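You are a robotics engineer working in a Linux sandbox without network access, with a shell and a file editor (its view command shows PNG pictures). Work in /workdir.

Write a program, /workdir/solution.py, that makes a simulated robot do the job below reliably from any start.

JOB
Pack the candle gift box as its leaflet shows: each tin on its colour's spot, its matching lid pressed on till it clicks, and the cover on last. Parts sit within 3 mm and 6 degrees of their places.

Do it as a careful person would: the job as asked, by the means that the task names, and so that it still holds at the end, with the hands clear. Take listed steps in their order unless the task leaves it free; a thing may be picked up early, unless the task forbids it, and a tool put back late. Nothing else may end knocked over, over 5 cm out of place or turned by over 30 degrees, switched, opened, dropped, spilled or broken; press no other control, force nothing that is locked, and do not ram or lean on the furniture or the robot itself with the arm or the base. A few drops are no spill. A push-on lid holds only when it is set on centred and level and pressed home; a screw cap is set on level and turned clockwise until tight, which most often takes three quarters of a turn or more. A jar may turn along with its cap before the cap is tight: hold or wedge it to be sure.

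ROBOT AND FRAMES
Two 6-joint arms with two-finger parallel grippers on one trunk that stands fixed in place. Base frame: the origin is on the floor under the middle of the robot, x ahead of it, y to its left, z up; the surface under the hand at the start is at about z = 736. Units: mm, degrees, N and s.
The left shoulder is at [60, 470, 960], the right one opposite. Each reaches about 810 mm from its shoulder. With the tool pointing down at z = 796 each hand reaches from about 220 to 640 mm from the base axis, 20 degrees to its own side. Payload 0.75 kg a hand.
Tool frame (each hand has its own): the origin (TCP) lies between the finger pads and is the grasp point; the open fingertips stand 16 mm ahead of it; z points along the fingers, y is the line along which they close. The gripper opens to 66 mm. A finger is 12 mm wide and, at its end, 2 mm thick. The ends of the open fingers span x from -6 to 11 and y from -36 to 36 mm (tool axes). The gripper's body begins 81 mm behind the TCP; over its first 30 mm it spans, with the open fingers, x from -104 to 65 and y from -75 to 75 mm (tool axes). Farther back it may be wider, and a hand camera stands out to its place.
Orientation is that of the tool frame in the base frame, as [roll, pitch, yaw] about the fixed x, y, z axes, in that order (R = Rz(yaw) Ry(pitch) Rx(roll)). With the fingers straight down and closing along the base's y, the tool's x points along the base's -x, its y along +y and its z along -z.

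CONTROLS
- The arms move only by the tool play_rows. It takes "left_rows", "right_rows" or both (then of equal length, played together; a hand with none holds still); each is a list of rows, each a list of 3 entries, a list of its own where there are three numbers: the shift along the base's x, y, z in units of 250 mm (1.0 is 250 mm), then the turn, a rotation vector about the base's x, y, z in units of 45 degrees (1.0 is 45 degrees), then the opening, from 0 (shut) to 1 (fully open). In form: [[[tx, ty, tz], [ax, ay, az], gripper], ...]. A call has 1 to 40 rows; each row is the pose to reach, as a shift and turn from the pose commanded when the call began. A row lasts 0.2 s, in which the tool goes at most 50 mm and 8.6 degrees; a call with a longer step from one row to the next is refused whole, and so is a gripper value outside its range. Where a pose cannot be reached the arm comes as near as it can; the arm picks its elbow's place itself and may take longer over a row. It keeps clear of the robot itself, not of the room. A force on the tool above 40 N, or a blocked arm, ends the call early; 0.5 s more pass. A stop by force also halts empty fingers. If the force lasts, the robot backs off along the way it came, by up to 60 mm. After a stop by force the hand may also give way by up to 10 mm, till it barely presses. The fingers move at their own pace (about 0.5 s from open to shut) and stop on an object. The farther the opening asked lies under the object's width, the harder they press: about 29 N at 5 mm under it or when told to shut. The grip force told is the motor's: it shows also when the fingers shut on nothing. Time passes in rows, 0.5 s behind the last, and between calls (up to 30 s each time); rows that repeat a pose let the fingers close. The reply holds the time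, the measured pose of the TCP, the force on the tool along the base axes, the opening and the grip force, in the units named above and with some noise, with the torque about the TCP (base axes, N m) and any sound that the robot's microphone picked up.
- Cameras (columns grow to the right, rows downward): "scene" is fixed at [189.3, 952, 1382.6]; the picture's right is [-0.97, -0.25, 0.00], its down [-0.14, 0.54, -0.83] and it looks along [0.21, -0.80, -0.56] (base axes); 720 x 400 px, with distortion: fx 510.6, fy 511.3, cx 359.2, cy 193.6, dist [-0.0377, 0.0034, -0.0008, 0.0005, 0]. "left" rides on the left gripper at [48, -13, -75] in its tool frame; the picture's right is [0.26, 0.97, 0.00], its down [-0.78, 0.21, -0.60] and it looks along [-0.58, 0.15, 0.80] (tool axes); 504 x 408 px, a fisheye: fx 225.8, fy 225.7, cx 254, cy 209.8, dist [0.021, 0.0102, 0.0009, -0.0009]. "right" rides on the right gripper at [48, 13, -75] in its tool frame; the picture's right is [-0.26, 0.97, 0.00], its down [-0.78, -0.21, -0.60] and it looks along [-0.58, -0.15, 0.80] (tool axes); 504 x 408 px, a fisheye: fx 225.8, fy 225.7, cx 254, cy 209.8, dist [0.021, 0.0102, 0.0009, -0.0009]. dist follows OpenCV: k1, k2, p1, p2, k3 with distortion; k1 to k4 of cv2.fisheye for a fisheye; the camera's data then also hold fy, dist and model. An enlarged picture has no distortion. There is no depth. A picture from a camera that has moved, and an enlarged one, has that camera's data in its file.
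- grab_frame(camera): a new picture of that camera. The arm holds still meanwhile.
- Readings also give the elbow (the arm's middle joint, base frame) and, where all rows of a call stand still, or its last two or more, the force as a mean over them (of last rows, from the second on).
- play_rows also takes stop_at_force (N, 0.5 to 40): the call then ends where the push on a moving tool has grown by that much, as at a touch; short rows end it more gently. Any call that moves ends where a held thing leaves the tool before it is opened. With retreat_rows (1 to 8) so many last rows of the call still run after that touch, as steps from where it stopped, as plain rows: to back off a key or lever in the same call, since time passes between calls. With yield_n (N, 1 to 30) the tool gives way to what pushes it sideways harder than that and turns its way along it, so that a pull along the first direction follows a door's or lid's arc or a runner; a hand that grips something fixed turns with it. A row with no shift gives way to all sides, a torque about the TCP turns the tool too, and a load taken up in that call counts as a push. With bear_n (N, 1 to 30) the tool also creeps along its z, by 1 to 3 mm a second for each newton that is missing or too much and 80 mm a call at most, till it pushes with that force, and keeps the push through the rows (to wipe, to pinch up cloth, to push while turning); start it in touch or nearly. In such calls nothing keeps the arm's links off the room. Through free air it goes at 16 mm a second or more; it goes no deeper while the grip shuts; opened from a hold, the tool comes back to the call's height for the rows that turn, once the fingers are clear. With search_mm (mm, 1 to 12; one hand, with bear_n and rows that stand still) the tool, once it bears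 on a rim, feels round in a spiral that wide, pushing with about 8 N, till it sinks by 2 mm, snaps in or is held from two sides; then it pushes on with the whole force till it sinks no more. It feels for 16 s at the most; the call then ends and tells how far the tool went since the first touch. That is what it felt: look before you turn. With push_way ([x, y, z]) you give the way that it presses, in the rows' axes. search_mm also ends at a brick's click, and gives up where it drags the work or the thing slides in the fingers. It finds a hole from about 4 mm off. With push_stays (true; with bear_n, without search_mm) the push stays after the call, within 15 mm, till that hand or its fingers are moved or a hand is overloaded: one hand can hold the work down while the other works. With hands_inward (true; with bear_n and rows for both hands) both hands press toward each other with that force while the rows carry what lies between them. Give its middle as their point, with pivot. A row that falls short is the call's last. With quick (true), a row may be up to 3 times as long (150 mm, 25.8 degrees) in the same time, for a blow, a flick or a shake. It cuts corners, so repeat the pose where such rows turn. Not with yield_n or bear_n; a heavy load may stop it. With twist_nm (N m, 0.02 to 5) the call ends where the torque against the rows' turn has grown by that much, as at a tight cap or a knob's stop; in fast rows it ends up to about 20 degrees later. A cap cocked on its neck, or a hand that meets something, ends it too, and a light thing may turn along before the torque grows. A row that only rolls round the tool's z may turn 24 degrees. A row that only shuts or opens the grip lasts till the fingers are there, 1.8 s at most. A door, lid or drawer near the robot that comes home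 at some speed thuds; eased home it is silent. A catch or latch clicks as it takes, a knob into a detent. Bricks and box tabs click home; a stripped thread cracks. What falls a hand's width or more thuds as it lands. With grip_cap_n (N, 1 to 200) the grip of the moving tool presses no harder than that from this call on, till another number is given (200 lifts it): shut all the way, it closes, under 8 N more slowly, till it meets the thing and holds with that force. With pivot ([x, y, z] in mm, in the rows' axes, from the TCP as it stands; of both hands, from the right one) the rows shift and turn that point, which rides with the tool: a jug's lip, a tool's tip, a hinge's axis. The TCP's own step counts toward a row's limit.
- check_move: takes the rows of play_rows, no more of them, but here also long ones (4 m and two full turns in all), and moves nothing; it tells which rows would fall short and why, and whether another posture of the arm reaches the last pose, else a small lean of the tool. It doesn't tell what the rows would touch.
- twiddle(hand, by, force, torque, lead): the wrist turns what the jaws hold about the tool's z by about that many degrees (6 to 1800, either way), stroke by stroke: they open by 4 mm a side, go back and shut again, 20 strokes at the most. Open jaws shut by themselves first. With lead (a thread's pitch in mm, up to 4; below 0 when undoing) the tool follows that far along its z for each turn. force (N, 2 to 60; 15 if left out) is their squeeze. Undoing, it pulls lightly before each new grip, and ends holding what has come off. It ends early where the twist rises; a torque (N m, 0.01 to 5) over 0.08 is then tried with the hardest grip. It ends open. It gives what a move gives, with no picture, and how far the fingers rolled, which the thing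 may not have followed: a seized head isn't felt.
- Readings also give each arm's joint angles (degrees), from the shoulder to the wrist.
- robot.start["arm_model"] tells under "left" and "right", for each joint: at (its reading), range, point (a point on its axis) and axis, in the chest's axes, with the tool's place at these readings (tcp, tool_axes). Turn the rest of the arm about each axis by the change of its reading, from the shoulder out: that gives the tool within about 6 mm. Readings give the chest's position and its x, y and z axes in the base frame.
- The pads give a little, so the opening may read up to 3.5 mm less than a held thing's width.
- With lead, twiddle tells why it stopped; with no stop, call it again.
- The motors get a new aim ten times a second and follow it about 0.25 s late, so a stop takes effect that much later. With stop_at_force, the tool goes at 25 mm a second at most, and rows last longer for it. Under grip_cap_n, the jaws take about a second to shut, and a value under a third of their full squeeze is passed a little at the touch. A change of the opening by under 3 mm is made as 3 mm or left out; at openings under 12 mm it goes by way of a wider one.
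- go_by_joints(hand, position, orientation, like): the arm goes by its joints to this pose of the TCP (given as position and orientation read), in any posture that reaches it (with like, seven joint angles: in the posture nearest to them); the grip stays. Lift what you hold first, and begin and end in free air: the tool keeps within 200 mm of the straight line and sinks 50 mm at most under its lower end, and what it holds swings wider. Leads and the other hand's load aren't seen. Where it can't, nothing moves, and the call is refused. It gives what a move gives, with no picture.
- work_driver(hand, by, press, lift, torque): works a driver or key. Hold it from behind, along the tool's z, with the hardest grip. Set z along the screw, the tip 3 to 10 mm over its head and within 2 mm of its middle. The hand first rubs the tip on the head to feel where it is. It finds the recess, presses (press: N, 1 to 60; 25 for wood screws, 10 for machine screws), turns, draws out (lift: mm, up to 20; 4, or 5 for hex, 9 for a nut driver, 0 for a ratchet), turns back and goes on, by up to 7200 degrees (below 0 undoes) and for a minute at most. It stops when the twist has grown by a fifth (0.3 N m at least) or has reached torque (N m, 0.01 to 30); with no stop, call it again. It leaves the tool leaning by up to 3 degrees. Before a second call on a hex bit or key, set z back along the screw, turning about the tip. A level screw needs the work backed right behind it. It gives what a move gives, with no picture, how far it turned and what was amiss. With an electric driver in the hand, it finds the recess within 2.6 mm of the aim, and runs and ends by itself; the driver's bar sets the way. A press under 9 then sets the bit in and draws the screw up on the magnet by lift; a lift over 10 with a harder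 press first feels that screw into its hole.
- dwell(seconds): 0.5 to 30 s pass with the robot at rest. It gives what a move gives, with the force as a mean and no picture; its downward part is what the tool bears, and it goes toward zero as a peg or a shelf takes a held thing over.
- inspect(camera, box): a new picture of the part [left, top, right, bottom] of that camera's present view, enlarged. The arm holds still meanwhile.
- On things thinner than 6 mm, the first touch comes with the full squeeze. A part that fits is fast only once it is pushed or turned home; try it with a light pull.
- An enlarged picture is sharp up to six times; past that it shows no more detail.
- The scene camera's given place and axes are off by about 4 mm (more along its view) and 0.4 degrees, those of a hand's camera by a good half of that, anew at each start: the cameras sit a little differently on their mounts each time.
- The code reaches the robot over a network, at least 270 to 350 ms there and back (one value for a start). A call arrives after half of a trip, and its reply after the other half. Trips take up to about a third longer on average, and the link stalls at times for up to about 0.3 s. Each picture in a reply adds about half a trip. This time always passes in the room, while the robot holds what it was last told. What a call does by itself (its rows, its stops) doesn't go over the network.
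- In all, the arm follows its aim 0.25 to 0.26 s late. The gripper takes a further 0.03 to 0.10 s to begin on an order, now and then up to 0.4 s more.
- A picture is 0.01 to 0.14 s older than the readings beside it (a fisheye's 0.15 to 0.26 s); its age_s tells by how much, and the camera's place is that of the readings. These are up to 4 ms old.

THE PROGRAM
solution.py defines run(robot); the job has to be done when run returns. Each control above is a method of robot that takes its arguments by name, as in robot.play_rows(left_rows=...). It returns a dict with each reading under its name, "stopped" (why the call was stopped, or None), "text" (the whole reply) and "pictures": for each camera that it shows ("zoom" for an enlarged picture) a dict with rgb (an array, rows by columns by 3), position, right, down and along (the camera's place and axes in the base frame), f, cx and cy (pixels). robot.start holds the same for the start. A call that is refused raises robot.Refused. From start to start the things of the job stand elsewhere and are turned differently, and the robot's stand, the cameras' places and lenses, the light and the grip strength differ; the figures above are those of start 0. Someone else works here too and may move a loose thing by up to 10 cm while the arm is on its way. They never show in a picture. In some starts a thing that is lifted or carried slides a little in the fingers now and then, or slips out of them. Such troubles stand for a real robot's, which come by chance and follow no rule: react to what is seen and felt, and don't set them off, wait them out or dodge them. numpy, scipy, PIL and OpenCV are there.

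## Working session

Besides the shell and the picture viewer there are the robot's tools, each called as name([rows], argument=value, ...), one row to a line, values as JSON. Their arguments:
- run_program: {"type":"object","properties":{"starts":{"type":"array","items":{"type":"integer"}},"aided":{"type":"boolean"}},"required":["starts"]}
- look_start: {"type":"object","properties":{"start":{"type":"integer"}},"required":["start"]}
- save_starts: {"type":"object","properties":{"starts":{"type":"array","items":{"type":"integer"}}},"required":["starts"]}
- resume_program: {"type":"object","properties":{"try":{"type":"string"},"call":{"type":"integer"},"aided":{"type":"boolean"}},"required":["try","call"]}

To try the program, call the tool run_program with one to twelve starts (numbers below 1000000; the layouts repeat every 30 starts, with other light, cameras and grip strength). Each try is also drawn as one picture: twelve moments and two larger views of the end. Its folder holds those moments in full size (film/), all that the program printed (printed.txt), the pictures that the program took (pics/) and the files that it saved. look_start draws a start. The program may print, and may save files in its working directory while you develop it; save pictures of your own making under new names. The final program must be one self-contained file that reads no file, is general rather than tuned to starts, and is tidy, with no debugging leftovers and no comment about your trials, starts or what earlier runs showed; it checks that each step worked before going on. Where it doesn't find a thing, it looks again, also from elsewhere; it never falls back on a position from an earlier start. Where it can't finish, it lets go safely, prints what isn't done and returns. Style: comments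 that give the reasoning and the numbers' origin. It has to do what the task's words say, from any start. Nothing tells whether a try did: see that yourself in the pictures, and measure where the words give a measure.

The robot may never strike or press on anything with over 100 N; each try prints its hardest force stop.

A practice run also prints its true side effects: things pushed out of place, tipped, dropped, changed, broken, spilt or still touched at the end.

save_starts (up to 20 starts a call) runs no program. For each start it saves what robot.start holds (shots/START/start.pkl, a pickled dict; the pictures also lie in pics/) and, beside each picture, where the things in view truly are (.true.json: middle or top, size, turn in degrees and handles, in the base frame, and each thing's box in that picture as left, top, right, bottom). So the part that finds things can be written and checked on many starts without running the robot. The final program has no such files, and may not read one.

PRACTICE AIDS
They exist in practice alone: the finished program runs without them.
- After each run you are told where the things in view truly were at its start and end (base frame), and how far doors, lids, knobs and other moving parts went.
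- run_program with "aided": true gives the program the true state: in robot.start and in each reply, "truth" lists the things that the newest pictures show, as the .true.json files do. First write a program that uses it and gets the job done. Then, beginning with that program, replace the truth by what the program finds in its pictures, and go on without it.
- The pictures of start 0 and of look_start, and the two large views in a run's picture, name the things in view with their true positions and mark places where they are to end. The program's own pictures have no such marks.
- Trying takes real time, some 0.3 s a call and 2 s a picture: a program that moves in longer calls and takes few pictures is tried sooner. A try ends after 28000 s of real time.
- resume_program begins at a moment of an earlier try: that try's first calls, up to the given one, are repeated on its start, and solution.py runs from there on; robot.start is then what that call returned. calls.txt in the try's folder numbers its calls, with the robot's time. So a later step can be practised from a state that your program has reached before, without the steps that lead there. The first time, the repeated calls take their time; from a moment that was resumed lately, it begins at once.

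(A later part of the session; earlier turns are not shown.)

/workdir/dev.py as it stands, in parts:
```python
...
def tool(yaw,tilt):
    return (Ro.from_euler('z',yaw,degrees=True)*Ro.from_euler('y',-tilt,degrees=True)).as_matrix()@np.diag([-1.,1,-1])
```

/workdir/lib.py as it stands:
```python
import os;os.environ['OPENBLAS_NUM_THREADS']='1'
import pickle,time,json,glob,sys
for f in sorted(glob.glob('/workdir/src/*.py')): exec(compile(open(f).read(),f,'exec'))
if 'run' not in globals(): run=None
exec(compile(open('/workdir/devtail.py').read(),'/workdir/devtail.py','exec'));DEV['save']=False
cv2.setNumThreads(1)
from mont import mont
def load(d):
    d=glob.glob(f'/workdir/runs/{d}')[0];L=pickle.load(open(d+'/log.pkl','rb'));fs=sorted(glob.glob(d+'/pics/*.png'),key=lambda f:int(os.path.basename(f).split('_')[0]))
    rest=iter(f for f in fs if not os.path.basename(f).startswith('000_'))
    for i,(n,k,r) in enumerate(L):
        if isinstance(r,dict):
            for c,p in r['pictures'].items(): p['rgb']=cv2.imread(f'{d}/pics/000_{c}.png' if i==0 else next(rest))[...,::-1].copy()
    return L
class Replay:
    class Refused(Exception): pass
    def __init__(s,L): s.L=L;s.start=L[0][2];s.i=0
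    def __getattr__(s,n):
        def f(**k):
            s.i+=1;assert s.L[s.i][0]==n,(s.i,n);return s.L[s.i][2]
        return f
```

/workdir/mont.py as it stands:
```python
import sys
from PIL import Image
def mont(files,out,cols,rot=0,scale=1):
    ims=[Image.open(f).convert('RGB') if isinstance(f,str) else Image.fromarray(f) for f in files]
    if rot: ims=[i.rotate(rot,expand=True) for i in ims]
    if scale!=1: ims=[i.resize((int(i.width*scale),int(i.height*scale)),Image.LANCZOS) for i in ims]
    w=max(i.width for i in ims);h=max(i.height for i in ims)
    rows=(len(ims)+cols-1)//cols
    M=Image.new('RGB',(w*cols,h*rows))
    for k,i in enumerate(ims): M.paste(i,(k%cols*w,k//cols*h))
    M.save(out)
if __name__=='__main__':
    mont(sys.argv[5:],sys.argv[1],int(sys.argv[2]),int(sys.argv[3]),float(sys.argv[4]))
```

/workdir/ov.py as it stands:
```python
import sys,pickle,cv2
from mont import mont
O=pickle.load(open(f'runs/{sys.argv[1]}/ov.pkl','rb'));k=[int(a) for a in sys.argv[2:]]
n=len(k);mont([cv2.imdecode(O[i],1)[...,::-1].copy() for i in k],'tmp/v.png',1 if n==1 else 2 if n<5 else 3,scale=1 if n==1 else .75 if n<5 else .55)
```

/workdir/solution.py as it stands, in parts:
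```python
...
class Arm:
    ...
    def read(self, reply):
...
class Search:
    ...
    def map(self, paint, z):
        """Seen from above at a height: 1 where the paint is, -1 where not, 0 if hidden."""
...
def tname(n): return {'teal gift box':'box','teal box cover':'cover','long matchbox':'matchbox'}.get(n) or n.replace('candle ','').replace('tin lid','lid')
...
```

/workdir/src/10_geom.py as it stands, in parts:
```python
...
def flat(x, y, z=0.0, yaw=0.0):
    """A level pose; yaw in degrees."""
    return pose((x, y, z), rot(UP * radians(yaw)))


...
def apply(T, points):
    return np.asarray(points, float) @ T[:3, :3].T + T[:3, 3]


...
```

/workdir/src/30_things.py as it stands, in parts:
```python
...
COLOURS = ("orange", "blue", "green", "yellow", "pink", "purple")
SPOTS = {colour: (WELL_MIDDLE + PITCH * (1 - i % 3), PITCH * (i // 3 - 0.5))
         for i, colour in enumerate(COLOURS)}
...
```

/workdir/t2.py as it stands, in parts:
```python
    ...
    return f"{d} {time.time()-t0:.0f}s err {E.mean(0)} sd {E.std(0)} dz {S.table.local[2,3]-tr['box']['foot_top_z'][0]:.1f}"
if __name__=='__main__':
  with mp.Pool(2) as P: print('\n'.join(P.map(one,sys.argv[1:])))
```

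run_program(starts=[1,2,4,9], aided=true)

```text
start 1: the program ran to its end; ended at 797 s after 393 calls; force stops 0; side effects: none; picture: runs/011_start1/film.png
truly, at the start (base frame, mm): teal gift box middle [499.0, 121.0, 753.0], turned -93.0 degrees; long divider middle [406.0, 379.0, 755.0], turned -98.0 degrees; short divider middle [370.0, 384.0, 755.0], turned -98.0 degrees; short divider middle [334.0, 389.0, 755.0], turned -98.0 degrees; purple candle tin middle [618.0, -133.0, 757.0], turned -146.0 degrees; pink candle tin middle [396.0, -206.0, 757.0], turned -116.0 degrees; yellow candle tin middle [616.0, -227.0, 757.0], turned -92.0 degrees; green candle tin middle [505.0, -126.0, 757.0], turned -81.0 degrees; blue candle tin middle [509.0, -44.0, 757.0], turned -63.0 degrees; orange candle tin middle [485.0, -218.0, 757.0], turned -51.0 degrees; long matchbox middle [383.0, 191.0, 757.0], turned -68.0 degrees; teal box cover middle [514.0, 376.0, 765.0], turned -92.0 degrees; purple tin lid middle [304.0, -20.0, 743.0], turned -100.0 degrees; pink tin lid middle [401.0, -112.0, 743.0], turned -90.0 degrees; yellow tin lid middle [305.0, -188.0, 743.0], turned -97.0 degrees; green tin lid middle [386.0, 69.0, 743.0], turned -101.0 degrees
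truly, at the end (base frame, mm): teal gift box middle [497.0, 122.0, 753.0], turned -93.0 degrees; long divider middle [498.0, 136.0, 753.0], turned -94.0 degrees; short divider middle [496.0, 106.0, 753.0], turned -3.0 degrees; short divider middle [499.0, 166.0, 753.0], turned -3.0 degrees; purple candle tin middle [618.0, -133.0, 757.0], turned -146.0 degrees; pink candle tin middle [347.0, -160.0, 762.0], turned 121.0 degrees; yellow candle tin middle [524.0, 74.0, 760.0], turned -26.0 degrees; green candle tin middle [470.0, 196.0, 760.0], turned -42.0 degrees; blue candle tin middle [469.0, 137.0, 760.0], turned -38.0 degrees; orange candle tin middle [465.0, 77.0, 760.0], turned 4.0 degrees; long matchbox middle [383.0, 191.0, 757.0], turned -68.0 degrees; teal box cover middle [514.0, 376.0, 765.0], turned -92.0 degrees; purple tin lid middle [304.0, -20.0, 743.0], turned -100.0 degrees; pink tin lid middle [401.0, -112.0, 743.0], turned -90.0 degrees; yellow tin lid middle [305.0, -188.0, 743.0], turned -97.0 degrees; green tin lid middle [386.0, 69.0, 743.0], turned -101.0 degrees
Setback: the box is not where it was
Setback: stopped in row 5 (left hand): the held thing left the tool
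Setback: the box is not where it was
Setback: stopped in row 8 (right hand): the held thing left the tool
Setback: no arm can bring the pink tin to its place
Setback: no arm can bring the pink tin to its place
Setback: no arm can bring the pink tin to its place
Setback: no arm can bring the pink tin to its place
Setback: no arm can bring the pink tin to its place
Setback: no arm can bring the pink tin to its place
Setback: no arm can bring the pink tin to its place
Setback: no arm can bring the pink tin to its place
Setback: no arm can bring the pink tin to its place
Not done: pink tin, purple tin, orange lid, blue lid, green lid, yellow lid, pink lid, purple lid, matchbox, cover
TRUE 16 [('pink tin', (345.1, 90)), ('yellow lid', (343.1, 0)), ('purple tin', (338.7, 0))] tilt 90
{'BLOCKED': 0, 'CENTRE': 3, 'FIND': 3, 'REFIT': 2, 'relay': 12}

start 2: the program ran to its end; ended at 1518 s after 806 calls; force stops 0; side effects: none; picture: runs/011_start2/film.png
truly, at the start (base frame, mm): teal gift box middle [459.0, 147.0, 752.0], turned -94.0 degrees; long divider middle [371.0, 426.0, 755.0], turned -90.0 degrees; short divider middle [335.0, 426.0, 755.0], turned -90.0 degrees; short divider middle [299.0, 426.0, 755.0], turned -90.0 degrees; purple candle tin middle [552.0, -107.0, 757.0], turned -132.0 degrees; pink candle tin middle [378.0, -186.0, 757.0], turned -118.0 degrees; yellow candle tin middle [648.0, -174.0, 757.0], turned -73.0 degrees; green candle tin middle [468.0, -105.0, 757.0], turned -81.0 degrees; blue candle tin middle [489.0, -20.0, 757.0], turned -52.0 degrees; orange candle tin middle [472.0, -192.0, 757.0], turned -39.0 degrees; long matchbox middle [335.0, 194.0, 757.0], turned -98.0 degrees; teal box cover middle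 [484.0, 402.0, 764.0], turned -86.0 degrees; purple tin lid middle [295.0, -10.0, 743.0], turned -89.0 degrees; pink tin lid middle [372.0, -88.0, 743.0], turned -89.0 degrees; yellow tin lid middle [289.0, -187.0, 743.0], turned -94.0 degrees; green tin lid middle [284.0, 91.0, 743.0], turned -100.0 degrees
truly, at the end (base frame, mm): teal gift box middle [459.0, 144.0, 752.0], turned -94.0 degrees; teal box cover middle [459.0, 142.0, 780.0], turned -94.0 degrees; mould tube middle [277.0, -334.0, 771.0], turned -92.0 degrees; red tip plug middle [275.0, -413.0, 747.0], turned -92.0 degrees; mould tube middle [355.0, -336.0, 771.0], turned -92.0 degrees; red tip plug middle [353.0, -415.0, 747.0], turned -92.0 degrees; divider rack middle [334.0, 426.0, 742.0], turned -90.0 degrees; mould tube middle [433.0, -338.0, 771.0], turned -92.0 degrees; blue candle middle [277.0, 631.0, 796.0], turned -92.0 degrees; brass wing nut middle [256.0, -550.0, 746.0], turned -80.0 degrees; red tip plug middle [431.0, -417.0, 747.0], turned -92.0 degrees; red candle middle [231.0, 633.0, 796.0], turned -92.0 degrees; green candle middle [185.0, 634.0, 796.0], turned -92.0 degrees; mould tube middle [511.0, -340.0, 771.0], turned -92.0 degrees; mould stand middle [344.0, -623.0, 793.0], turned -92.0 degrees; candle rack middle [278.0, 659.0, 746.0], turned -92.0 degrees
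Setback: the box is not where it was
Setback: the left arm cannot reach [ 291. -186.  759.]
Setback: the left arm cannot reach [ 291. -187.  760.]
Setback: the box is not where it was
The gift box is packed.
TRUE 15 [('yellow tin', (3.3, 0)), ('yellow lid', (3.3, 0)), ('pink tin', (3.2, 0))] tilt 0
{'BLOCKED': 1, 'CENTRE': 8, 'FIND': 4, 'REFIT': 1, 'relay': 5}

start 4: the program ran to its end; ended at 1254 s after 666 calls; force stops 0; side effects: none; picture: runs/011_start4/film.png
truly, at the start (base frame, mm): teal gift box middle [442.0, 198.0, 757.0], turned -102.0 degrees; long divider middle [331.0, 451.0, 759.0], turned -87.0 degrees; short divider middle [295.0, 449.0, 759.0], turned -87.0 degrees; short divider middle [259.0, 447.0, 759.0], turned -87.0 degrees; purple candle tin middle [567.0, -62.0, 761.0], turned -128.0 degrees; pink candle tin middle [402.0, -152.0, 761.0], turned -111.0 degrees; yellow candle tin middle [596.0, -144.0, 761.0], turned -88.0 degrees; green candle tin middle [483.0, -65.0, 761.0], turned -77.0 degrees; blue candle tin middle [504.0, 24.0, 761.0], turned -57.0 degrees; orange candle tin middle [517.0, -153.0, 761.0], turned -39.0 degrees; long matchbox middle [310.0, 264.0, 761.0], turned -100.0 degrees; teal box cover middle [478.0, 448.0, 769.0], turned -90.0 degrees; purple tin lid middle [301.0, 19.0, 747.0], turned -106.0 degrees; pink tin lid middle [396.0, -64.0, 747.0], turned -93.0 degrees; yellow tin lid middle [303.0, -145.0, 747.0], turned -81.0 degrees; green tin lid middle [291.0, 109.0, 747.0], turned -100.0 degrees
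truly, at the end (base frame, mm): teal gift box middle [447.0, 196.0, 757.0], turned -102.0 degrees; teal box cover middle [447.0, 195.0, 784.0], turned -101.0 degrees; divider rack middle [294.0, 449.0, 747.0], turned -87.0 degrees; red tip plug middle [309.0, -384.0, 751.0], turned -88.0 degrees; mould tube middle [306.0, -305.0, 775.0], turned -88.0 degrees; brass wing nut middle [299.0, -522.0, 751.0], turned -76.0 degrees; red tip plug middle [387.0, -381.0, 751.0], turned -88.0 degrees; mould tube middle [384.0, -302.0, 775.0], turned -88.0 degrees; red tip plug middle [465.0, -378.0, 751.0], turned -88.0 degrees; yellow candle middle [292.0, 660.0, 800.0], turned -88.0 degrees; mould stand middle [391.0, -589.0, 797.0], turned -88.0 degrees; mould tube middle [462.0, -299.0, 775.0], turned -88.0 degrees; blue candle middle [246.0, 658.0, 800.0], turned -88.0 degrees; candle rack middle [246.0, 686.0, 750.0], turned -88.0 degrees; red tip plug middle [543.0, -376.0, 751.0], turned -88.0 degrees; mould tube middle [540.0, -297.0, 775.0], turned -88.0 degrees
Setback: the yellow tin is not where it was
The gift box is packed.
TRUE 15 [('yellow lid', (3.0, 0)), ('yellow tin', (2.8, 0)), ('orange tin', (2.4, 0))] tilt 0
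{'BLOCKED': 0, 'CENTRE': 7, 'FIND': 3, 'REFIT': 6, 'relay': 5}

start 9: the program ran to its end; ended at 1335 s after 718 calls; force stops 0; side effects: none; picture: runs/011_start9/film.png
truly, at the start (base frame, mm): teal gift box middle [455.0, 134.0, 761.0], turned -89.0 degrees; long divider middle [429.0, 380.0, 763.0], turned -89.0 degrees; short divider middle [393.0, 380.0, 763.0], turned -89.0 degrees; short divider middle [357.0, 379.0, 763.0], turned -89.0 degrees; purple candle tin middle [575.0, -120.0, 765.0], turned -133.0 degrees; pink candle tin middle [400.0, -189.0, 765.0], turned -110.0 degrees; yellow candle tin middle [599.0, -210.0, 765.0], turned -110.0 degrees; green candle tin middle [480.0, -110.0, 765.0], turned -90.0 degrees; blue candle tin middle [505.0, -31.0, 765.0], turned -62.0 degrees; orange candle tin middle [508.0, -205.0, 765.0], turned -49.0 degrees; long matchbox middle [356.0, 193.0, 765.0], turned -84.0 degrees; teal box cover middle [531.0, 397.0, 773.0], turned -93.0 degrees; purple tin lid middle [324.0, -27.0, 751.0], turned -80.0 degrees; pink tin lid middle [396.0, -99.0, 751.0], turned -90.0 degrees; yellow tin lid middle [292.0, -185.0, 751.0], turned -98.0 degrees; green tin lid middle [305.0, 83.0, 751.0], turned -96.0 degrees
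truly, at the end (base frame, mm): teal gift box middle [456.0, 132.0, 761.0], turned -87.0 degrees; teal box cover middle [456.0, 131.0, 788.0], turned -87.0 degrees; mould tube middle [295.0, -341.0, 779.0], turned -93.0 degrees; red tip plug middle [291.0, -420.0, 755.0], turned -93.0 degrees; mould tube middle [373.0, -345.0, 779.0], turned -93.0 degrees; red tip plug middle [369.0, -423.0, 755.0], turned -93.0 degrees; divider rack middle [392.0, 380.0, 751.0], turned -88.0 degrees; blue candle middle [316.0, 624.0, 804.0], turned -93.0 degrees; mould tube middle [451.0, -348.0, 779.0], turned -93.0 degrees; red candle middle [270.0, 627.0, 804.0], turned -93.0 degrees; brass wing nut middle [269.0, -557.0, 755.0], turned -81.0 degrees; yellow candle middle [362.0, 622.0, 804.0], turned -93.0 degrees; red tip plug middle [447.0, -427.0, 755.0], turned -93.0 degrees; green candle middle [224.0, 629.0, 804.0], turned -93.0 degrees; candle rack middle [318.0, 652.0, 754.0], turned -93.0 degrees; mould stand middle [356.0, -631.0, 801.0], turned -93.0 degrees
Setback: the box is not where it was
Setback: the box is not where it was
Setback: no hand gets at the pink tin
The gift box is packed.
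TRUE 16 [('pink tin', (3.2, 0)), ('pink lid', (3.2, 0)), ('matchbox', (2.5, 0))] tilt 0
{'BLOCKED': 1, 'CENTRE': 6, 'FIND': 2, 'REFIT': 0, 'relay': 4}
```

```bash
cd /workdir && grep "MOVE\|TROUBLE\|FIND\|FALLEN\|ADOPT\|CENTRE\|placed\|REFIT\|peer" runs/011_start1/notes.txt | cut -c1-160 | head -64
```

```text
[20 53s] REFIT [('leaflet', (187, 0.22), (192, 0.67))]
[26 66s] MOVE long divider 1.24 left 0.00
[53 123s] placed long divider [0. 0. 0.]
[53 123s] MOVE first short divider 2.62 left 10.00
[76 166s] placed first short divider [0. 0. 0.]
[76 166s] MOVE second short divider 2.56 left 10.00
[103 221s] placed second short divider [0. 0. 0.]
[103 221s] FIND purple tin [ 617.82 -133.22 757.11]
[105 226s] MOVE orange tin 2.81 right 34.00
[129 271s] placed orange tin [1.85 0. 0. ]
[129 271s] MOVE blue tin 2.84 left 34.00
[151 314s] placed blue tin [1.43 0. 0. ]
[151 314s] MOVE green tin inf left False
[169 348s] placed green tin [0.73 0. 0. ]
[169 348s] MOVE green tin 0.02 left 0.00
[193 394s] placed green tin [1.54 0. 0. ]
[193 394s] MOVE yellow tin 15.20 right 50.00
[213 436s] placed yellow tin [ 4.53 -0. 0. ]
[213 436s] MOVE yellow tin 0.83 left 20.00
[232 473s] TROUBLE the box is not where it was
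[243 492s] placed yellow tin [2.66 0. 0. ]
[243 492s] MOVE yellow tin 0.83 left 20.00
[251 506s] TROUBLE stopped in row 5 (left hand): the held thing left the tool
[253 510s] FIND yellow tin [354.78 53.36 828.41]
[255 512s] MOVE yellow tin 0.83 left 20.00
[277 553s] TROUBLE the box is not where it was
[289 574s] placed yellow tin [2.78 0. 0. ]
[289 574s] MOVE yellow tin 0.83 left 20.00
[316 622s] placed yellow tin [0.43 0. 0. ]
[316 622s] CENTRE orange tin 2.80
[332 647s] placed orange tin [1.18 0. 0. ]
[332 647s] CENTRE blue tin 2.30
[348 674s] placed blue tin [1.65 0. 0. ]
[348 674s] CENTRE green tin 2.05
[365 701s] placed green tin [1.31 0. 0. ]
[365 701s] MOVE pink tin inf left False
[376 728s] TROUBLE stopped in row 8 (right hand): the held thing left the tool
[378 732s] FIND pink tin [324.33 -23.43 794.29]
[380 734s] REFIT [('orange lid', (51, 0.0), (51, 0.72))]
[380 734s] FALLEN pink tin 1 0.37 (array([ 357.1 , -155.5 , 771.79]), 90.33)
[384 746s] FALLEN pink tin 3 0.25 (array([ 358.59, -155.02, 767.71]), 83.18)
[386 753s] FALLEN pink tin 1 0.53 (array([ 355.03, -155.88, 769.74]), 90.26)
[392 768s] FALLEN pink tin 3 0.54 (array([ 358.75, -156.64, 765.78]), 86.38)
[392 768s] ADOPT pink tin (56, 0.73) [ 339.23 -166.34 27.58] 88.88
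[392 768s] MOVE pink tin inf left False
[392 768s] TROUBLE no arm can bring the pink tin to its place
[392 768s] MOVE pink tin inf left False
[392 768s] TROUBLE no arm can bring the pink tin to its place
[392 768s] MOVE pink tin inf left False
[392 768s] TROUBLE no arm can bring the pink tin to its place
[392 768s] MOVE pink tin inf left False
[392 768s] TROUBLE no arm can bring the pink tin to its place
[392 768s] MOVE pink tin inf left False
[392 768s] TROUBLE no arm can bring the pink tin to its place
[392 768s] MOVE pink tin inf left False
[392 768s] TROUBLE no arm can bring the pink tin to its place
[392 768s] MOVE pink tin inf left False
[392 768s] TROUBLE no arm can bring the pink tin to its place
[392 768s] MOVE pink tin inf left False
[392 768s] TROUBLE no arm can bring the pink tin to its place
[392 768s] MOVE pink tin inf left False
[392 768s] TROUBLE no arm can bring the pink tin to its place
```

```bash
cd /workdir && grep "MOVE\|TROUBLE\|FIND\|FALLEN\|ADOPT\|CENTRE\|placed\|closed" runs/011_start2/notes.txt | cut -c1-100 | sed 's/ [0-9]*s\]/]/' | tail -n +10 | tr '\n' ';'
```

```text
[128] CENTRE orange tin 3.41;[149] placed orange tin [3.31 0. 0. ];[149] CENTRE orange tin 3.31;[165] placed orange tin [ 2.03 -0. 0. ];[165] MOVE blue tin 1.76 left 20.00;[187] placed blue tin [0.67 0. 0. ];[187] MOVE green tin 8.03 left 42.00;[206] placed green tin [2.17 0. 0. ];[206] MOVE green tin 1.11 left 20.00;[228] placed green tin [ 1.22 -0. 0. ];[228] MOVE yellow tin 9.37 right 42.00;[250] placed yellow tin [1.79 0. 0. ];[250] MOVE yellow tin 0.84 left 20.00;[271] placed yellow tin [1.16 0. 0. ];[271] MOVE pink tin inf left False;[289] placed pink tin [ 1.3 -0. 0. ];[289] MOVE pink tin 0.99 left 20.00;[310] placed pink tin [2.97 0. 0. ];[310] CENTRE pink tin 2.97;[325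] placed pink tin [0.44 0. 0. ];[325] MOVE purple tin inf left False;[345] placed purple tin [0.25 0. 0. ];[345] MOVE purple tin 0.83 left 20.00;[361] TROUBLE the box is not where it was;[373] placed purple tin [2.68 0. 0. ];[373] MOVE purple tin 0.83 left 20.00;[394] placed purple tin [ 0.59 -0. 0. ];[394] MOVE orange lid 0.60 left 10.00;[416] placed orange lid [0. 0. 0.];[427] closed (81, 0.74) [3.57 0. 0. ];[427] CENTRE orange tin 3.57;[448] placed orange tin [2.96 0. 0. ];[448] MOVE blue lid 0.42 left 10.00;[476] placed blue lid [0. 0. 0.];[485] closed (72, 0.75) [1.9 0. 0. ];[485] MOVE green lid 0.13 left 0.00;[506] placed green lid [0. 0. 0.];[514] closed (61, 0.77) [ 3.74 -0. 0. ];[514] CENTRE green tin 3.74;[530] placed green tin [0.35 0. 0. ];[530] MOVE yellow lid 3.80 left 34.00;[534] TROUBLE the left arm cannot reach [ 291. -186. 759.];[535] MOVE yellow lid 3.82 left 34.00;[540] TROUBLE the left arm cannot reach [ 291. -187. 760.];[541] MOVE yellow lid 8.74 left 42.00;[561] placed yellow lid [0.41 0. 0. ];[561] CENTRE blue tin 2.30;[580] placed blue tin [1.09 0. 0. ];[580] MOVE yellow lid 0.50 left 10.00;[605] placed yellow lid [0. 0. 0.];[616] closed (74, 0.81) [2.24 0. 0. ];[616] FIND green tin [434.83 215.5 762.45];[618] CENTRE yellow tin 2.27;[625] TROUBLE the box is not where it was;[637] placed yellow tin [0.38 0. 0. ];[637] MOVE yellow tin 0.70 left 10.00;[657] placed yellow tin [1.24 0. 0. ];[657] CENTRE orange tin 3.00;[678] placed orange tin [0.62 0. 0. ];[678] FIND green tin [434.5 215.96 762.52];[680] MOVE pink lid 1.80 left 20.00;[709] placed pink lid [0. 0. 0.];[717] closed (84, 0.72) [ 1.71 -0. 0. ];[717] FIND box [460.82 140.48 753.84];[719] MOVE purple lid 0.26 left 0.00;[739] placed purple lid [0. 0. 0.];[748] closed (54, 0.98) [1.08 0. 0. ];[748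] MOVE matchbox 2.09 left 10.00;[775] placed matchbox [0.96 0. 0.17];[779] MOVE cover 1.06 left 0.00;[805] placed cover [ 1.12 -0. 0.03];
```

```bash
cd /workdir && cat > n.sh <<'E'
# n.sh RUN from to [grep -v pattern]
awk -v a=$2 -v b=$3 '{n=substr($1,2)+0} n>=a&&n<=b' runs/$1/notes.txt | grep -v "${4:-] *look}" | sed 's/ [0-9]*s\]/]/; s/ \+/ /g; s/\[ /[/g; s/ \]/]/g; s/\(\.[0-9]\)[0-9]\([] ]\)/\1\2/g' | cut -c1-${5:-170}
E
bash n.sh 011_start2 116 165; bash n.sh 011_start2 406 427;  bash n.sh 011_start2 499 514
```

```text
[116] settle 3 [0.2 -0.9 0.8 -0.3 0.2 0.1]
[117] down 20.4 short 4.7 [-0.4 -1.2 1.7]
[118] own (133, 0.78) (481, 0.74) off [1.5 -0.0 25.2 -0.0 -0.4 -0.2] slid [0.4 -0.2 -0.3 0.3 0.4 -0.1] 46.6 [-0.4 -1.2 1.7]
[118] BLOCKED
[120] own (131, 0.80) (475, 0.73) off [-0.8 -0.9 29.9 -0.2 0.2 -0.5] slid [0.4 -0.2 -0.4 0.3 0.5 -0.1] 46.6 [0.9 1.4 -3.7]
[120] settle 0 [-0.3 0.9 1.4 0.3 0.0 0.5]
[121] down 20.4 short 3.6 [0.6 0.5 0.9]
[122] down 11.4 short 2.5 [0.8 0.8 1.]
[123] down -2.0 short 3.9 [0. 1.4 0.7]
[124] own (115, 0.67) (410, 0.81) off [2.0 -1.6 1.9 -0.3 -0.1 -0.3] slid [0.8 -0.2 -0.5 0.3 0.9 -0.1] 46.6 [0. 1.4 0.7]
[128] own (100, 0.65) (511, 0.83) off [3.1 -1.3 -0. -0. 0. -0.] slid None 65.6 [1.6 3.4 -1.9]
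[128] gauge (102, 0.80) [-0.5 0.0 -0.7 0.1 1.2 0.]
[128] placed orange tin [3.4 -0. 0.]
[128] CENTRE orange tin 3.41
[133] settle 0 [-2.3 1.1 -1.4 0.1 -0. -0.2]
[134] settle 1 [0.5 0.0 1.8 -0.1 -0.0 -0.0]
[135] settle 0 [-0.5 -1.2 -0.8 0.1 0.1 -0.1]
[136] settle 1 [0.7 -0.6 1.0 0.0 -0.1 0.0]
[137] gripped orange tin 46.6 [0.5 -1.2 1.0 -0.0 -0.1 0.1] [-0.6 -0.6 3.3]
[138] own (103, 0.79) (529, 0.80) off [0.1 3.4 -0.1 -0.3 -0.1 -0.0] slid [-0.0 0.0 0.1 0.2 -0.1 0.] 46.6 [-0.6 -0.6 3.3]
[138] settle 0 [-2.8 -2.4 2.1 0.2 -0.1 0.0]
[139] settle 1 [0.2 -0.6 1.7 -0.0 -0.1 0.0]
[140] settle 2 [0.3 -1.0 1.4 -0.0 -0.1 -0.0]
[141] settle 3 [0.2 -1.1 0.6 -0.2 -0.2 0.0]
[142] settle 4 [1.6 1.5 0.0 -0.0 -0.1 0.4]
[143] settle 5 [-0.4 0.6 -0.9 0.1 0.0 -0.0]
[144] down -2.0 short 3.6 [-0.4 -0.7 3.]
[145] own (98, 0.87) (526, 0.68) off [1.7 2.9 -0.0 -0.3 -0.2 0.6] slid [1.3 -0.3 1.7 0.4 -0. 0.] 46.6 [-0.4 -0.7 3.]
[149] own (104, 0.83) (659, 0.73) off [1.4 2.9 0. -0. 0. 0.] slid None 65.6 [2.8 -3.6 -1.9]
[149] gauge (101, 0.80) [-0.2 -0.4 -0.0 -0.7 0.3 0.]
[149] placed orange tin [3.3 0. 0.]
[149] CENTRE orange tin 3.31
[153] settle 0 [-0.2 0.0 -3.9 0.0 0.1 0.1]
[154] settle 1 [-0.4 0.1 -0.5 0.0 0.2 0.2]
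[155] settle 0 [0.8 -0.4 2.5 -0.2 -0.2 -0.0]
[156] settle 1 [-0.2 0.7 0.3 0.2 0.2 0.0]
[157] gripped orange tin 46.6 [0.1 0.5 0.6 0.1 0.1 -0.1] [-1.8 2.3 2.5]
[158] own (106, 0.84) (517, 0.72) off [1.1 2.0 -0.0 -0.1 -0.0 -0.0] slid [0.3 -0.1 -0.0 0.1 -0.0 -0.] 46.6 [-1.8 2.3 2.5]
[158] settle 0 [-2.4 -0.5 2.0 0.1 -0.1 0.0]
[159] settle 1 [0.5 0.2 0.1 -0.1 -0.2 -0.3]
[160] down -2.0 short 2.0 [-1. -0.1 2.2]
[161] own (102, 0.80) (521, 0.84) off [2.2 -0.6 0.0 -0.1 -0.4 -0.0] slid [0.1 -0.1 -0.0 0.2 -0.3 -0.] 46.6 [-1. -0.1 2.2]
[165] own (104, 0.81) (655, 0.76) off [1.9 -0.6 -0. -0. 0. -0.] slid None 65.6 [1.4 -1.7 -1.]
[165] gauge (98, 0.79) [-0.1 -0.5 -0.0 -0.9 0.2 -0.]
[165] placed orange tin [2.0 -0. 0.]
[165] MOVE blue tin 1.7 left 20.00
[406] own (81, 0.76) (49, 0.83) off [1.9 4.0 34.3 0.1 -0.9 0.5] slid [0.3 -0.0 0.0 0.2 -0.5 -0.0] 52.4 [3.3 -4. -1.]
[408] own (80, 0.93) (19, 0.68) off [-1.3 -2.0 16.2 -0.6 0.1 -0.0] slid [0.4 -0.1 -0.1 0.5 -0.5 -0.1] 52.4 [0.4 -0.3 2.3]
[408] settle 0 [2.2 0.2 -2.3 0.2 -0.5 0.0]
[409] settle 1 [1.0 -0.3 -0.2 -0.1 -0.3 -0.1]
[410] settle 2 [-0.2 -0.2 -1.0 -0.0 -0.0 0.0]
[411] down -2.0 short 2.8 [0.8 -0.4 3.6]
[412] own (76, 0.88) (22, 0.5) off [0.6 -0.3 0.7 0.0 0.0 -0.0] slid [0.3 -0.1 -0.0 0.4 -0.3 -0.0] 52.4 [0.8 -0.4 3.6]
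[416] own (67, 0.80) (11, 0.09) off [-0. 0. 0. -0. -0. 0.] slid None 66.0 [1.5 -1.1 -2.5]
[416] gauge (67, 0.83) [-0.2 -0.1 1. 0.1 -0.6 -0.]
[416] placed orange lid [0. 0. 0.]
[418] settle 0 [0.9 1.5 -3.1 0.0 0.2 0.4]
[419] settle 1 [0.6 2.4 1.5 -0.0 0.0 0.4]
[420] settle 2 [0.9 -1.2 0.0 -0.1 0.0 0.0]
[422] PUSH 12 [-5.2 3. 15.1] [2.5 -0.5 0.8 -0.3 -0.2 0.0]
[423] PUSH 18 [-0.9 0.6 16.3] [2.2 -0.5 0.3 -0.4 0.0 0.0]
[424] TEXT ['heard: snap']
[424] PUSH 24 [0.1 -1.4 22.6] [2.3 0.0 -0.0 -0.3 0.1 -0.0]
[427] closed (81, 0.74) [3.5 0. 0.]
[427] CENTRE orange tin 3.57
[499] settle 3 [-0.2 2.1 0.9 0.1 -0. 0.2]
[500] settle 4 [-0.2 0.5 0.4 0.0 -0.0 -0.0]
[501] down -2.0 short 2.7 [0.3 0.2 6.4]
[502] own (64, 0.71) (23, 0.39) off [1.0 0.2 0.3 -0.1 1.0 -0.1] slid [-0.1 0. 0.1 0.1 1.7 0.] 51.3 [0.3 0.2 6.4]
[506] own (63, 0.66) (8, 0.0) off [-0. -0. 0. 0. -0. 0.] slid None 66.0 [1.3 -1.1 -1.8]
[506] gauge (64, 0.67) [0.0 -0.1 0.8 -0.1 -0.4 0.]
[506] placed green lid [0. 0. 0.]
[508] settle 0 [0.7 -1.7 -0.8 -0.3 -0.2 -0.0]
[510] PUSH 12 [0.9 0.1 12.6] [0.5 -0.6 0.4 -0.1 -0.3 -0.1]
[511] TEXT ['heard: snap']
[511] PUSH 18 [0.4 1. 13.5] [0.5 -0.7 -0.6 -0.1 -0.2 -0.0]
[514] closed (61, 0.77) [3.7 -0. 0.]
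[514] CENTRE green tin 3.74
```

```bash
cd /workdir && python ov.py 011_start2 128 361 427 625; bash n.sh 011_start2 361 361 xxx 250;  bash n.sh 011_start2 625 625 xxx 250
```

```text
[361] look left 0.9s jump [0.1 0.1 -0.1 -0. -0. 0.] err [0.9 -3.3] spread 0.5 dz 0.8 missed [('box', 133, 0.49)]
[361] own (105, 0.71) (133, 0.48) off [-2.4 0.5 33.7 0.0 0.4 -0.0] slid [-0.3 0.0 -0.6 0.0 -0.4 -0.0] 46.9 [-0.9 1.8 0.2]
[361] TROUBLE the box is not where it was
[625] look left 0.7s jump [0. -0.1 0.1 -0. -0.1 -0.] err [0.9 -3.2] spread 1.3 dz 1.4 missed [('box', 176, 0.35)]
[625] own (93, 0.84) (176, 0.35) off [0.6 1.0 0.5 -0.4 0.0 0.0] slid [1.1 -0.3 -0.7 0.4 0.0 -0.0] 52.7 [-3.3 3.6 2.4]
[625] TROUBLE the box is not where it was
```

View /workdir/tmp/v.png

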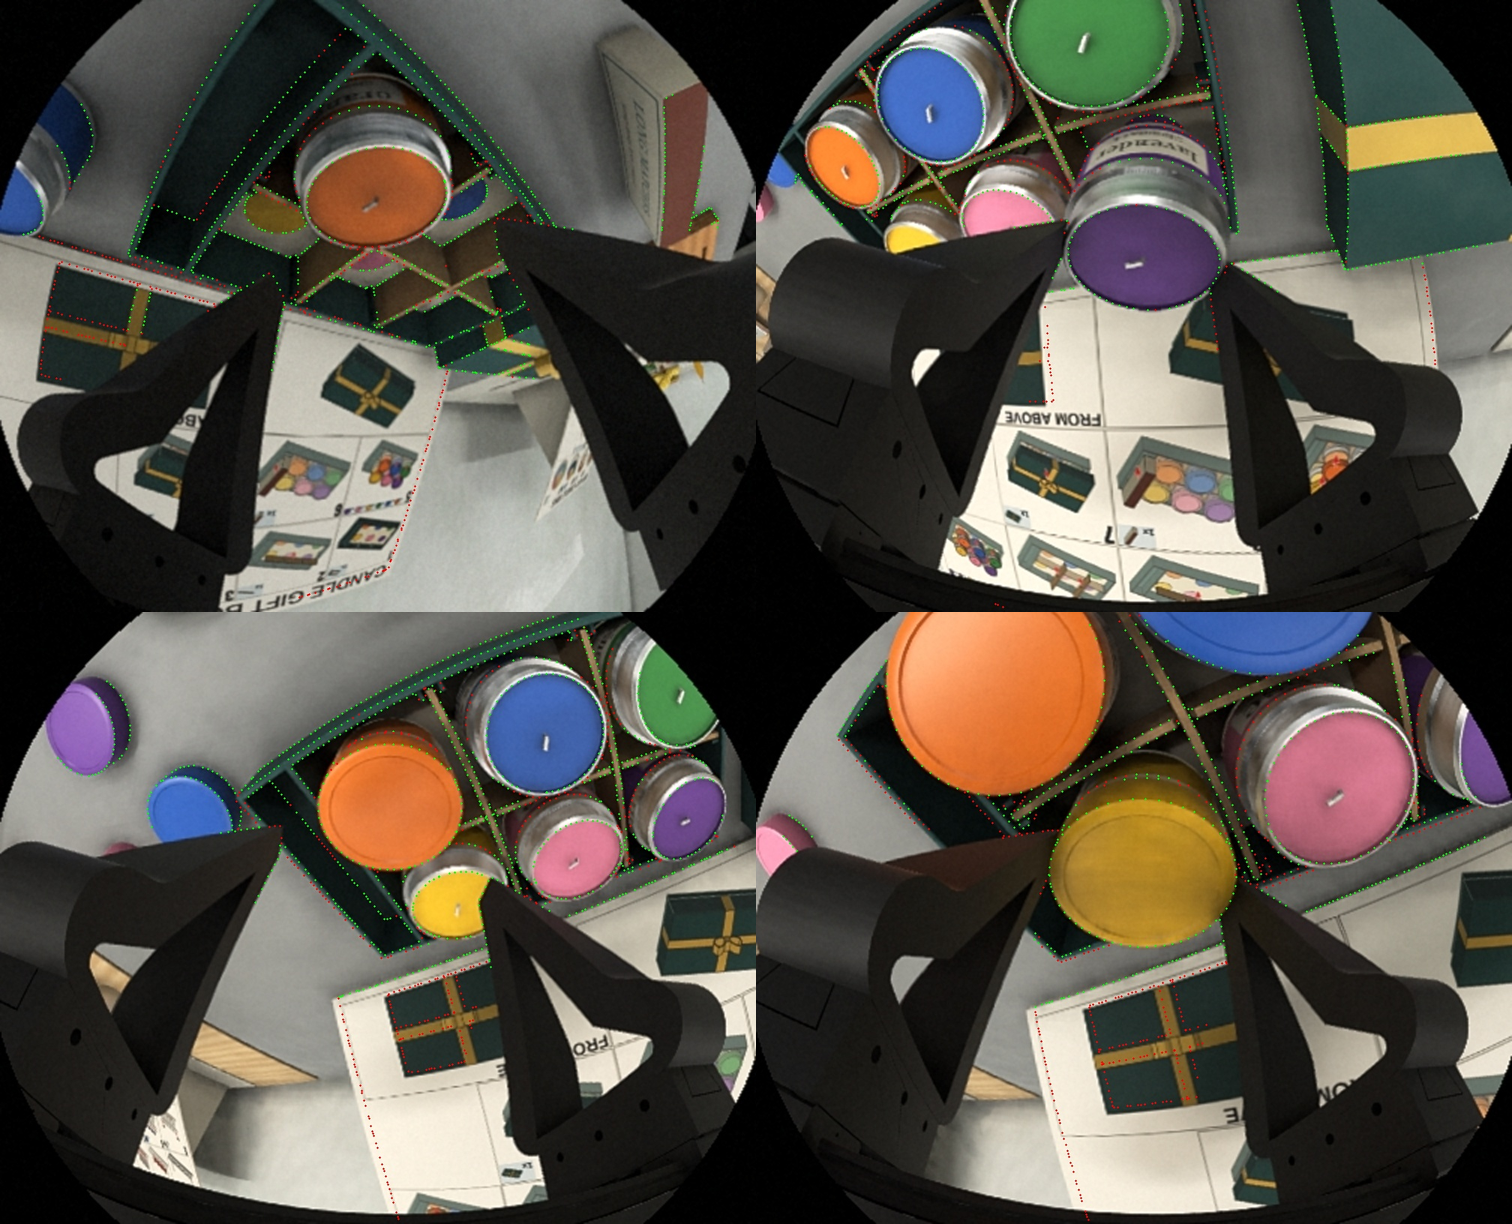

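```bash
cd /workdir && cat > tr.py <<'E'
"""tr.py RUN: true offsets of tins from their spots whenever they change, with the note tags of that call"""
from lib import *
for run in sys.argv[1:]:
    L=pickle.load(open(f'runs/{run}/log.pkl','rb'));tags={}
    for l in open(f'runs/{run}/notes.txt'):
        if l[0]=='[': tags.setdefault(int(l[1:].split()[0]),[]).append(l.split(']',1)[1].split()[0])
    last={};out={c:[] for c in COLOURS}
    for i,(n,k,r) in enumerate(L):
        tr=isinstance(r,dict) and r.get('truth') or [];b=[t for t in tr if t['name']=='teal gift box']
        if not b: continue
        b=b[0];B=flat(*b['centre'][:2],b['foot_top_z'][0],b['yaw'])
        for t in tr:
            c=t['name'].split()[0]
            if t['name'].endswith('candle tin'):
                p=apply(inv(B),t['centre'])-(*SPOTS[c],24)
                if norm(p)<5.5 and p[2]<1 and (c not in last or norm(p-last[c])>1.3):
                    rows=k.get('left_rows') or k.get('right_rows')
                    last[c]=p;out[c].append(f"{i}:{p[0]:.1f},{p[1]:.1f}({'/'.join(x for x in tags.get(i,[]) if x!='look')}{'' if not rows else ' g%.1f dz%.0f'%(rows[-1][2],rows[-1][0][2]*250)})")
    print(run)
    for c in COLOURS: print(' ',c,*out[c])
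E
python tr.py 011_start2 011_start4 011_start9
```

```text
011_start2
  orange 125:-1.9,2.3( g0.8 dz0) 139:-1.0,3.4(settle g0.0 dz2) 142:0.1,1.5(settle g0.0 dz0) 144:-1.0,3.4(down g0.0 dz-4) 157:0.1,2.5(gripped g0.0 dz0) 160:2.2,0.6(down g0.0 dz-4) 184:1.1,1.5( g0.8 dz0) 421:3.0,2.7( g0.0 dz-4) 436:-1.7,-0.7(settle g0.0 dz2) 438:0.3,-1.5(settle g0.0 dz-1) 439:-2.8,0.3(settle g0.0 dz0) 442:1.4,-2.5(settle g0.0 dz-0) 445:2.3,-1.4( g0.9 dz0) 571:1.4,-2.5(gripped g0.0 dz0) 626:2.3,-1.4( g0.0 dz35) 666:0.2,0.5(settle g0.0 dz1) 667:1.3,-0.5(settle g0.0 dz1) 669:0.4,-2.5(settle g0.0 dz-0) 673:1.1,1.5(down g0.0 dz-4)
  blue 182:0.5,1.3(down g0.0 dz-13) 511:1.4,2.3(TEXT/PUSH g0.0 dz-6) 575:0.6,0.3(down g0.0 dz-4) 626:1.5,1.3( g0.0 dz35)
  green 223:0.9,1.1(down g0.0 dz-13) 472:1.9,0.1(own) 509:3.8,2.3( g0.0 dz-12) 522:-0.0,-1.0(settle g0.0 dz2) 527:0.9,0.1( g0.9 dz0)
  yellow 266:-1.1,2.0(down g0.0 dz-13) 522:-0.1,1.1(settle g0.0 dz2) 577:-1.1,2.0( g0.9 dz0) 613:0.9,2.2(TEXT/PUSH g0.0 dz-7) 614:0.8,3.2( g0.0 dz65) 624:-0.1,2.1(gripped g0.0 dz0) 802:0.8,3.2( g0.4 dz0)
  pink 305:2.3,1.0(down g0.0 dz-13) 320:0.2,1.9(down g0.0 dz-4) 571:-0.7,0.8(gripped g0.0 dz0) 626:0.2,1.9( g0.0 dz35) 802:1.2,3.0( g0.4 dz0)
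  purple 389:-0.4,1.6(down g0.0 dz-13) 522:0.7,0.7(settle g0.0 dz2) 626:-0.4,1.6( g0.0 dz35) 745:0.6,1.7(TEXT/PUSH g0.0 dz-10)
011_start4
  orange 137:1.4,-0.4(down g0.0 dz-13) 374:-0.5,0.6( g0.8 dz0) 494:0.3,1.8(down g0.0 dz-3)
  blue 159:2.3,1.3(down g0.0 dz-13) 182:1.1,2.1( g0.8 dz0) 217:0.3,0.9(down g0.0 dz0) 354:0.6,2.3(settle g0.0 dz1) 442:1.8,1.5(gripped g0.0 dz0) 606:0.3,0.9(down g0.0 dz-4)
  green 180:-0.4,0.1(down g0.0 dz-14) 354:0.1,1.6(settle g0.0 dz1) 402:-0.7,0.5(PUSH g0.0 dz-7) 471:-1.1,2.4(down g0.0 dz-16) 490:-0.3,3.6(gripped g0.0 dz0) 494:-0.7,0.5(down g0.0 dz-3)
  yellow 238:1.5,1.5(down g0.0 dz-12) 319:-0.5,1.1(down g0.0 dz0) 354:1.0,0.5(settle g0.0 dz1) 516:1.8,1.6(down g0.0 dz-16) 606:0.3,2.3(down g0.0 dz-4)
  pink 279:-1.2,0.4(down g0.0 dz-13) 354:0.3,0.8(settle g0.0 dz1) 371:-0.8,1.6(settle g0.0 dz1) 431:0.3,0.8(PUSH g0.0 dz-8) 556:1.1,2.0( g0.0 dz-11) 606:-0.4,1.6(down g0.0 dz-4)
  purple 341:0.6,2.2(down g0.0 dz-13) 578:2.4,2.7(down g0.0 dz-16) 601:0.1,0.0(settle g0.0 dz2) 608:-1.1,0.8( g0.9 dz0)
011_start9
  orange 133:-0.0,0.6( g0.8 dz0) 369:1.0,1.6(down g0.0 dz-16)
  blue 154:1.4,-0.3(down g0.0 dz-9)
  green 196:-0.1,-0.2(down g0.0 dz-13) 379:0.9,0.8( g0.0 dz-9) 518:-0.1,-0.2(settle g0.0 dz1) 608:0.9,0.8( g0.4 dz0)
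  yellow 240:1.1,1.1(down g0.0 dz-13) 253:-1.9,-0.8(settle g0.0 dz2) 260:1.1,0.1(down g0.0 dz-4) 488:2.1,1.1( g0.0 dz-13) 501:3.2,2.0(settle g0.0 dz2) 517:-0.9,0.2(settle g0.0 dz1) 518:-1.9,1.2(settle g0.0 dz1) 519:0.1,1.1(settle g0.0 dz0) 650:1.7,1.2( g0.0 dz35)
  pink 300:1.6,0.2(down g0.0 dz-13) 518:0.6,1.2(settle g0.0 dz1) 551:2.6,1.1( g0.0 dz-9) 648:0.6,2.2(down g0.0 dz-13) 677:2.2,2.4(down g0.0 dz-13)
  purple 345:1.0,-0.7(down g0.0 dz-13) 420:0.0,0.4(settle g0.0 dz0) 587:1.1,1.3(TEXT/PUSH g0.0 dz-9)
```

```bash
cd /workdir && cat > rp.py <<'E'
"""rp.py RUN...: replay the run's own solution.py, saving the state of all bodies at each look to RUN/states.pkl"""
import sys,pickle,multiprocessing as mp
import lib
def one(run):
    G={'__name__':'sol'};exec(open(f'runs/{run}/solution.py').read(),G);L=lib.load(run);R=lib.Replay(L);ST={};d=G['Scene'].digest
    def digest(S,pic,search=True):
        r=d(S,pic,search);ST[R.i]=dict(hand=pic.arm.hand,camera=pic.camera,tool=pic.arm.tool.pose,gap=pic.arm.gap,table=S.table.local,things={b.name:(b.kind,b.parent.name,b.pose,S.report.get(b)) for b in S.things if b.known});return r
    G['Scene'].digest=digest;G['print']=lambda *a:None
    try: G['_run'](G['Logged'](R))
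    except Exception as e: print('diverged',run,repr(e))
    pickle.dump(ST,open(f'runs/{run}/states.pkl','wb'));return len(ST)
if __name__=='__main__':
    with mp.Pool(2) as P: print(P.map(one,sys.argv[1:]))
E
time python rp.py 011_start2 011_start4 011_start9 011_start1
cat > a.py <<'E'
from lib import *
for run in('011_start2','011_start4','011_start9'):
    L=pickle.load(open(f'runs/{run}/log.pkl','rb'));ST=pickle.load(open(f'runs/{run}/states.pkl','rb'));D={}
    for i,s in ST.items():
        tr={tname(t['name']):t for t in L[i][2]['truth']}
        if 'box' not in tr or i<30: continue
        b=tr['box'];B=flat(*b['centre'][:2],b['foot_top_z'][0],b['yaw'])
        for n,(k,par,T,rep) in s['things'].items():
            if par=='box' and n in tr and rep and rep[0]>20: D.setdefault(k,[]).append((inv(s['things']['box'][2])@T)[:2,3]-apply(inv(B),tr[n]['centre'])[:2])
    print(run,{k:(len(v),np.mean(v,0),np.std(v,0)) for k,v in D.items()})
E
python a.py
```

```text
[219, 190, 195, 113]
011_start2 {'divider': (114, array([ 0.35, -0.59]), array([0.42, 0.57])), 'tin': (275, array([ 0.08, -0.63]), array([0.47, 0.47])), 'candle': (200, array([-0.32, -0.49]), array([0.54, 0.5 ])), 'matchbox': (4, array([-0.68, -0.66]), array([0.23, 0.09])), 'cover': (1, array([-1.1 ,  0.53]), array([0., 0.]))}
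011_start4 {'divider': (113, array([ 0.02, -0.49]), array([0.37, 0.41])), 'tin': (277, array([-0.02, -0.51]), array([0.61, 0.55])), 'candle': (174, array([-0.07, -0.51]), array([0.53, 0.52])), 'matchbox': (8, array([-0.09, -0.7 ]), array([0.27, 0.14])), 'cover': (1, array([-0.17,  0.87]), array([0., 0.]))}
011_start9 {'divider': (104, array([-0.47, -0.19]), array([0.17, 0.46])), 'tin': (201, array([-0.26, -0.22]), array([0.36, 0.41])), 'candle': (245, array([-0.46, -0.42]), array([0.51, 0.43])), 'matchbox': (11, array([-1.07,  0.03]), array([0.25, 0.26])), 'cover': (1, array([-0.55,  0.33]), array([0., 0.]))}
real	3m1.214s
user	5m29.001s
sys	0m1.599s
```

```bash
cd /workdir && bash n.sh 011_start1 372 377; bash n.sh 011_start1 248 252;  sed -n 374,378p runs/011_start1/calls.txt; cat > a.py <<'E'
import pickle
L=pickle.load(open('runs/011_start1/log.pkl','rb'))
rows=L[376][1]['right_rows']
import numpy as np
np.set_printoptions(suppress=True,precision=1,linewidth=200)
print(np.array([np.r_[np.array(r[0])*250,np.array(r[1])*45,r[2]] for r in rows]).T)
for i in (374,375,376): r=L[i][2];print(r['right_position'],r['right_orientation'],r['right_finger_gap'],r['right_gripper_force'],r['right_ft_force'])
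open('solution.py','w').write(f'''import numpy as np
rows={rows}
def run(robot):
    A=np.array([[0]*6]+[r[0]+r[1] for r in rows]);u=np.arange(1,2*len(rows)+1)/2
    B=np.array([np.interp(u,np.arange(len(A)),A[:,j]) for j in range(6)]).T
    r=robot.play_rows(right_rows=[[b[:3].tolist(),b[3:].tolist(),0.0] for b in B])
    print(r['stopped'],r['t'],r['right_position'],r['right_finger_gap'])
''')
E
python a.py
```

```text
[372] settle 2 [0.3 -0.1 -1.5 -0.3 -0.0 -0.0]
[373] gripped pink tin 46.6 [0.4 -0.0 -1.0 -0.1 -0.0 -0.0] [-0.7 -0.4 3.4]
[376] TROUBLE stopped in row 8 (right hand): the held thing left the tool
[248] settle 0 [0.2 0.4 0.1 -0.0 -0.2 0.2]
[249] gripped yellow tin 46.6 [-1.0 0.0 -0.0 0. -0.1 -0.0] [-1.1 2.2 1.3]
[251] TROUBLE stopped in row 5 (left hand): the held thing left the tool
374 721.0 s play_rows
375 724.9 s play_rows
376 727.8 s play_rows
377 729.5 s play_rows
378 731.6 s play_rows
[[  -1.1  -10.7  -19.4  -30.5  -43.7  -58.4  -71.7  -83.3  -92.8 -100.8 -101.2 -101.2 -101.2]
 [   0.4   18.7   43.2   73.6  109.1  146.7  181.8  211.8  236.   256.5  253.9  253.9  253.9]
 [  13.9    2.7    2.9    3.3    3.7    4.2    4.8    5.4    6.     6.4  -11.   -11.   -11. ]
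 [   0.    -1.    -1.1   -1.2   -1.3   -1.1   -1.2   -1.2   -1.2   -1.2   -1.7   -1.7   -1.7]
 [   0.1    1.1    0.9    0.8    0.6    0.6    0.5    0.4    0.3    0.2    0.5    0.5    0.5]
 [   0.1    2.     4.8    8.3   12.9   17.    20.9   24.3   27.1   29.4   29.3   29.3   29.3]
 [   0.     0.     0.     0.     0.     0.     0.     0.     0.     0.     0.     0.     0. ]]
[396.1, -206.1, 809.0] [-179.1, 9.4, -147.9] 46.6 33.0 [-0.6, -0.3, -4.2]
[396.2, -206.0, 809.2] [-179.1, 9.4, -147.9] 46.6 32.4 [-0.3, 0.6, -3.3]
[327.3, -22.0, 822.2] [-178.7, 9.4, -126.5] 0.0 24.0 [-0.5, -0.3, 0.0]
```

resume_program(try="011_start1", call=375)

```text
start 1: the program ran to its end; ended at 729 s after 1 calls; force stops 0; side effects: none; picture: runs/012_start1/film.png
truly, at the start (base frame, mm): teal gift box middle [499.0, 121.0, 753.0], turned -93.0 degrees; long divider middle [406.0, 379.0, 755.0], turned -98.0 degrees; short divider middle [370.0, 384.0, 755.0], turned -98.0 degrees; short divider middle [334.0, 389.0, 755.0], turned -98.0 degrees; purple candle tin middle [618.0, -133.0, 757.0], turned -146.0 degrees; pink candle tin middle [396.0, -206.0, 757.0], turned -116.0 degrees; yellow candle tin middle [616.0, -227.0, 757.0], turned -92.0 degrees; green candle tin middle [505.0, -126.0, 757.0], turned -81.0 degrees; blue candle tin middle [509.0, -44.0, 757.0], turned -63.0 degrees; orange candle tin middle [485.0, -218.0, 757.0], turned -51.0 degrees; long matchbox middle [383.0, 191.0, 757.0], turned -68.0 degrees; teal box cover middle [514.0, 376.0, 765.0], turned -92.0 degrees; purple tin lid middle [304.0, -20.0, 743.0], turned -100.0 degrees; pink tin lid middle [401.0, -112.0, 743.0], turned -90.0 degrees; yellow tin lid middle [305.0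, -188.0, 743.0], turned -97.0 degrees; green tin lid middle [386.0, 69.0, 743.0], turned -101.0 degrees
truly, at the end (base frame, mm): teal gift box middle [497.0, 122.0, 753.0], turned -93.0 degrees; long divider middle [498.0, 136.0, 753.0], turned -94.0 degrees; short divider middle [496.0, 106.0, 753.0], turned -3.0 degrees; short divider middle [499.0, 166.0, 753.0], turned -3.0 degrees; purple candle tin middle [618.0, -133.0, 757.0], turned -146.0 degrees; pink candle tin middle [328.0, -135.0, 762.0], turned -58.0 degrees; yellow candle tin middle [524.0, 74.0, 760.0], turned -26.0 degrees; green candle tin middle [470.0, 196.0, 760.0], turned -42.0 degrees; blue candle tin middle [469.0, 137.0, 760.0], turned -38.0 degrees; orange candle tin middle [465.0, 77.0, 760.0], turned 4.0 degrees; long matchbox middle [383.0, 191.0, 757.0], turned -68.0 degrees; teal box cover middle [514.0, 376.0, 765.0], turned -92.0 degrees; purple tin lid middle [304.0, -20.0, 743.0], turned -100.0 degrees; pink tin lid middle [401.0, -112.0, 743.0], turned -90.0 degrees; yellow tin lid middle [274.0, -217.0, 743.0], turned -96.0 degrees; green tin lid middle [386.0, 69.0, 743.0], turned -101.0 degrees
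stopped in row 11 (right hand): the held thing left the tool; the commanded pose is now the measured one 728.4 [352.7, -85.7, 822.0] 0.0
```

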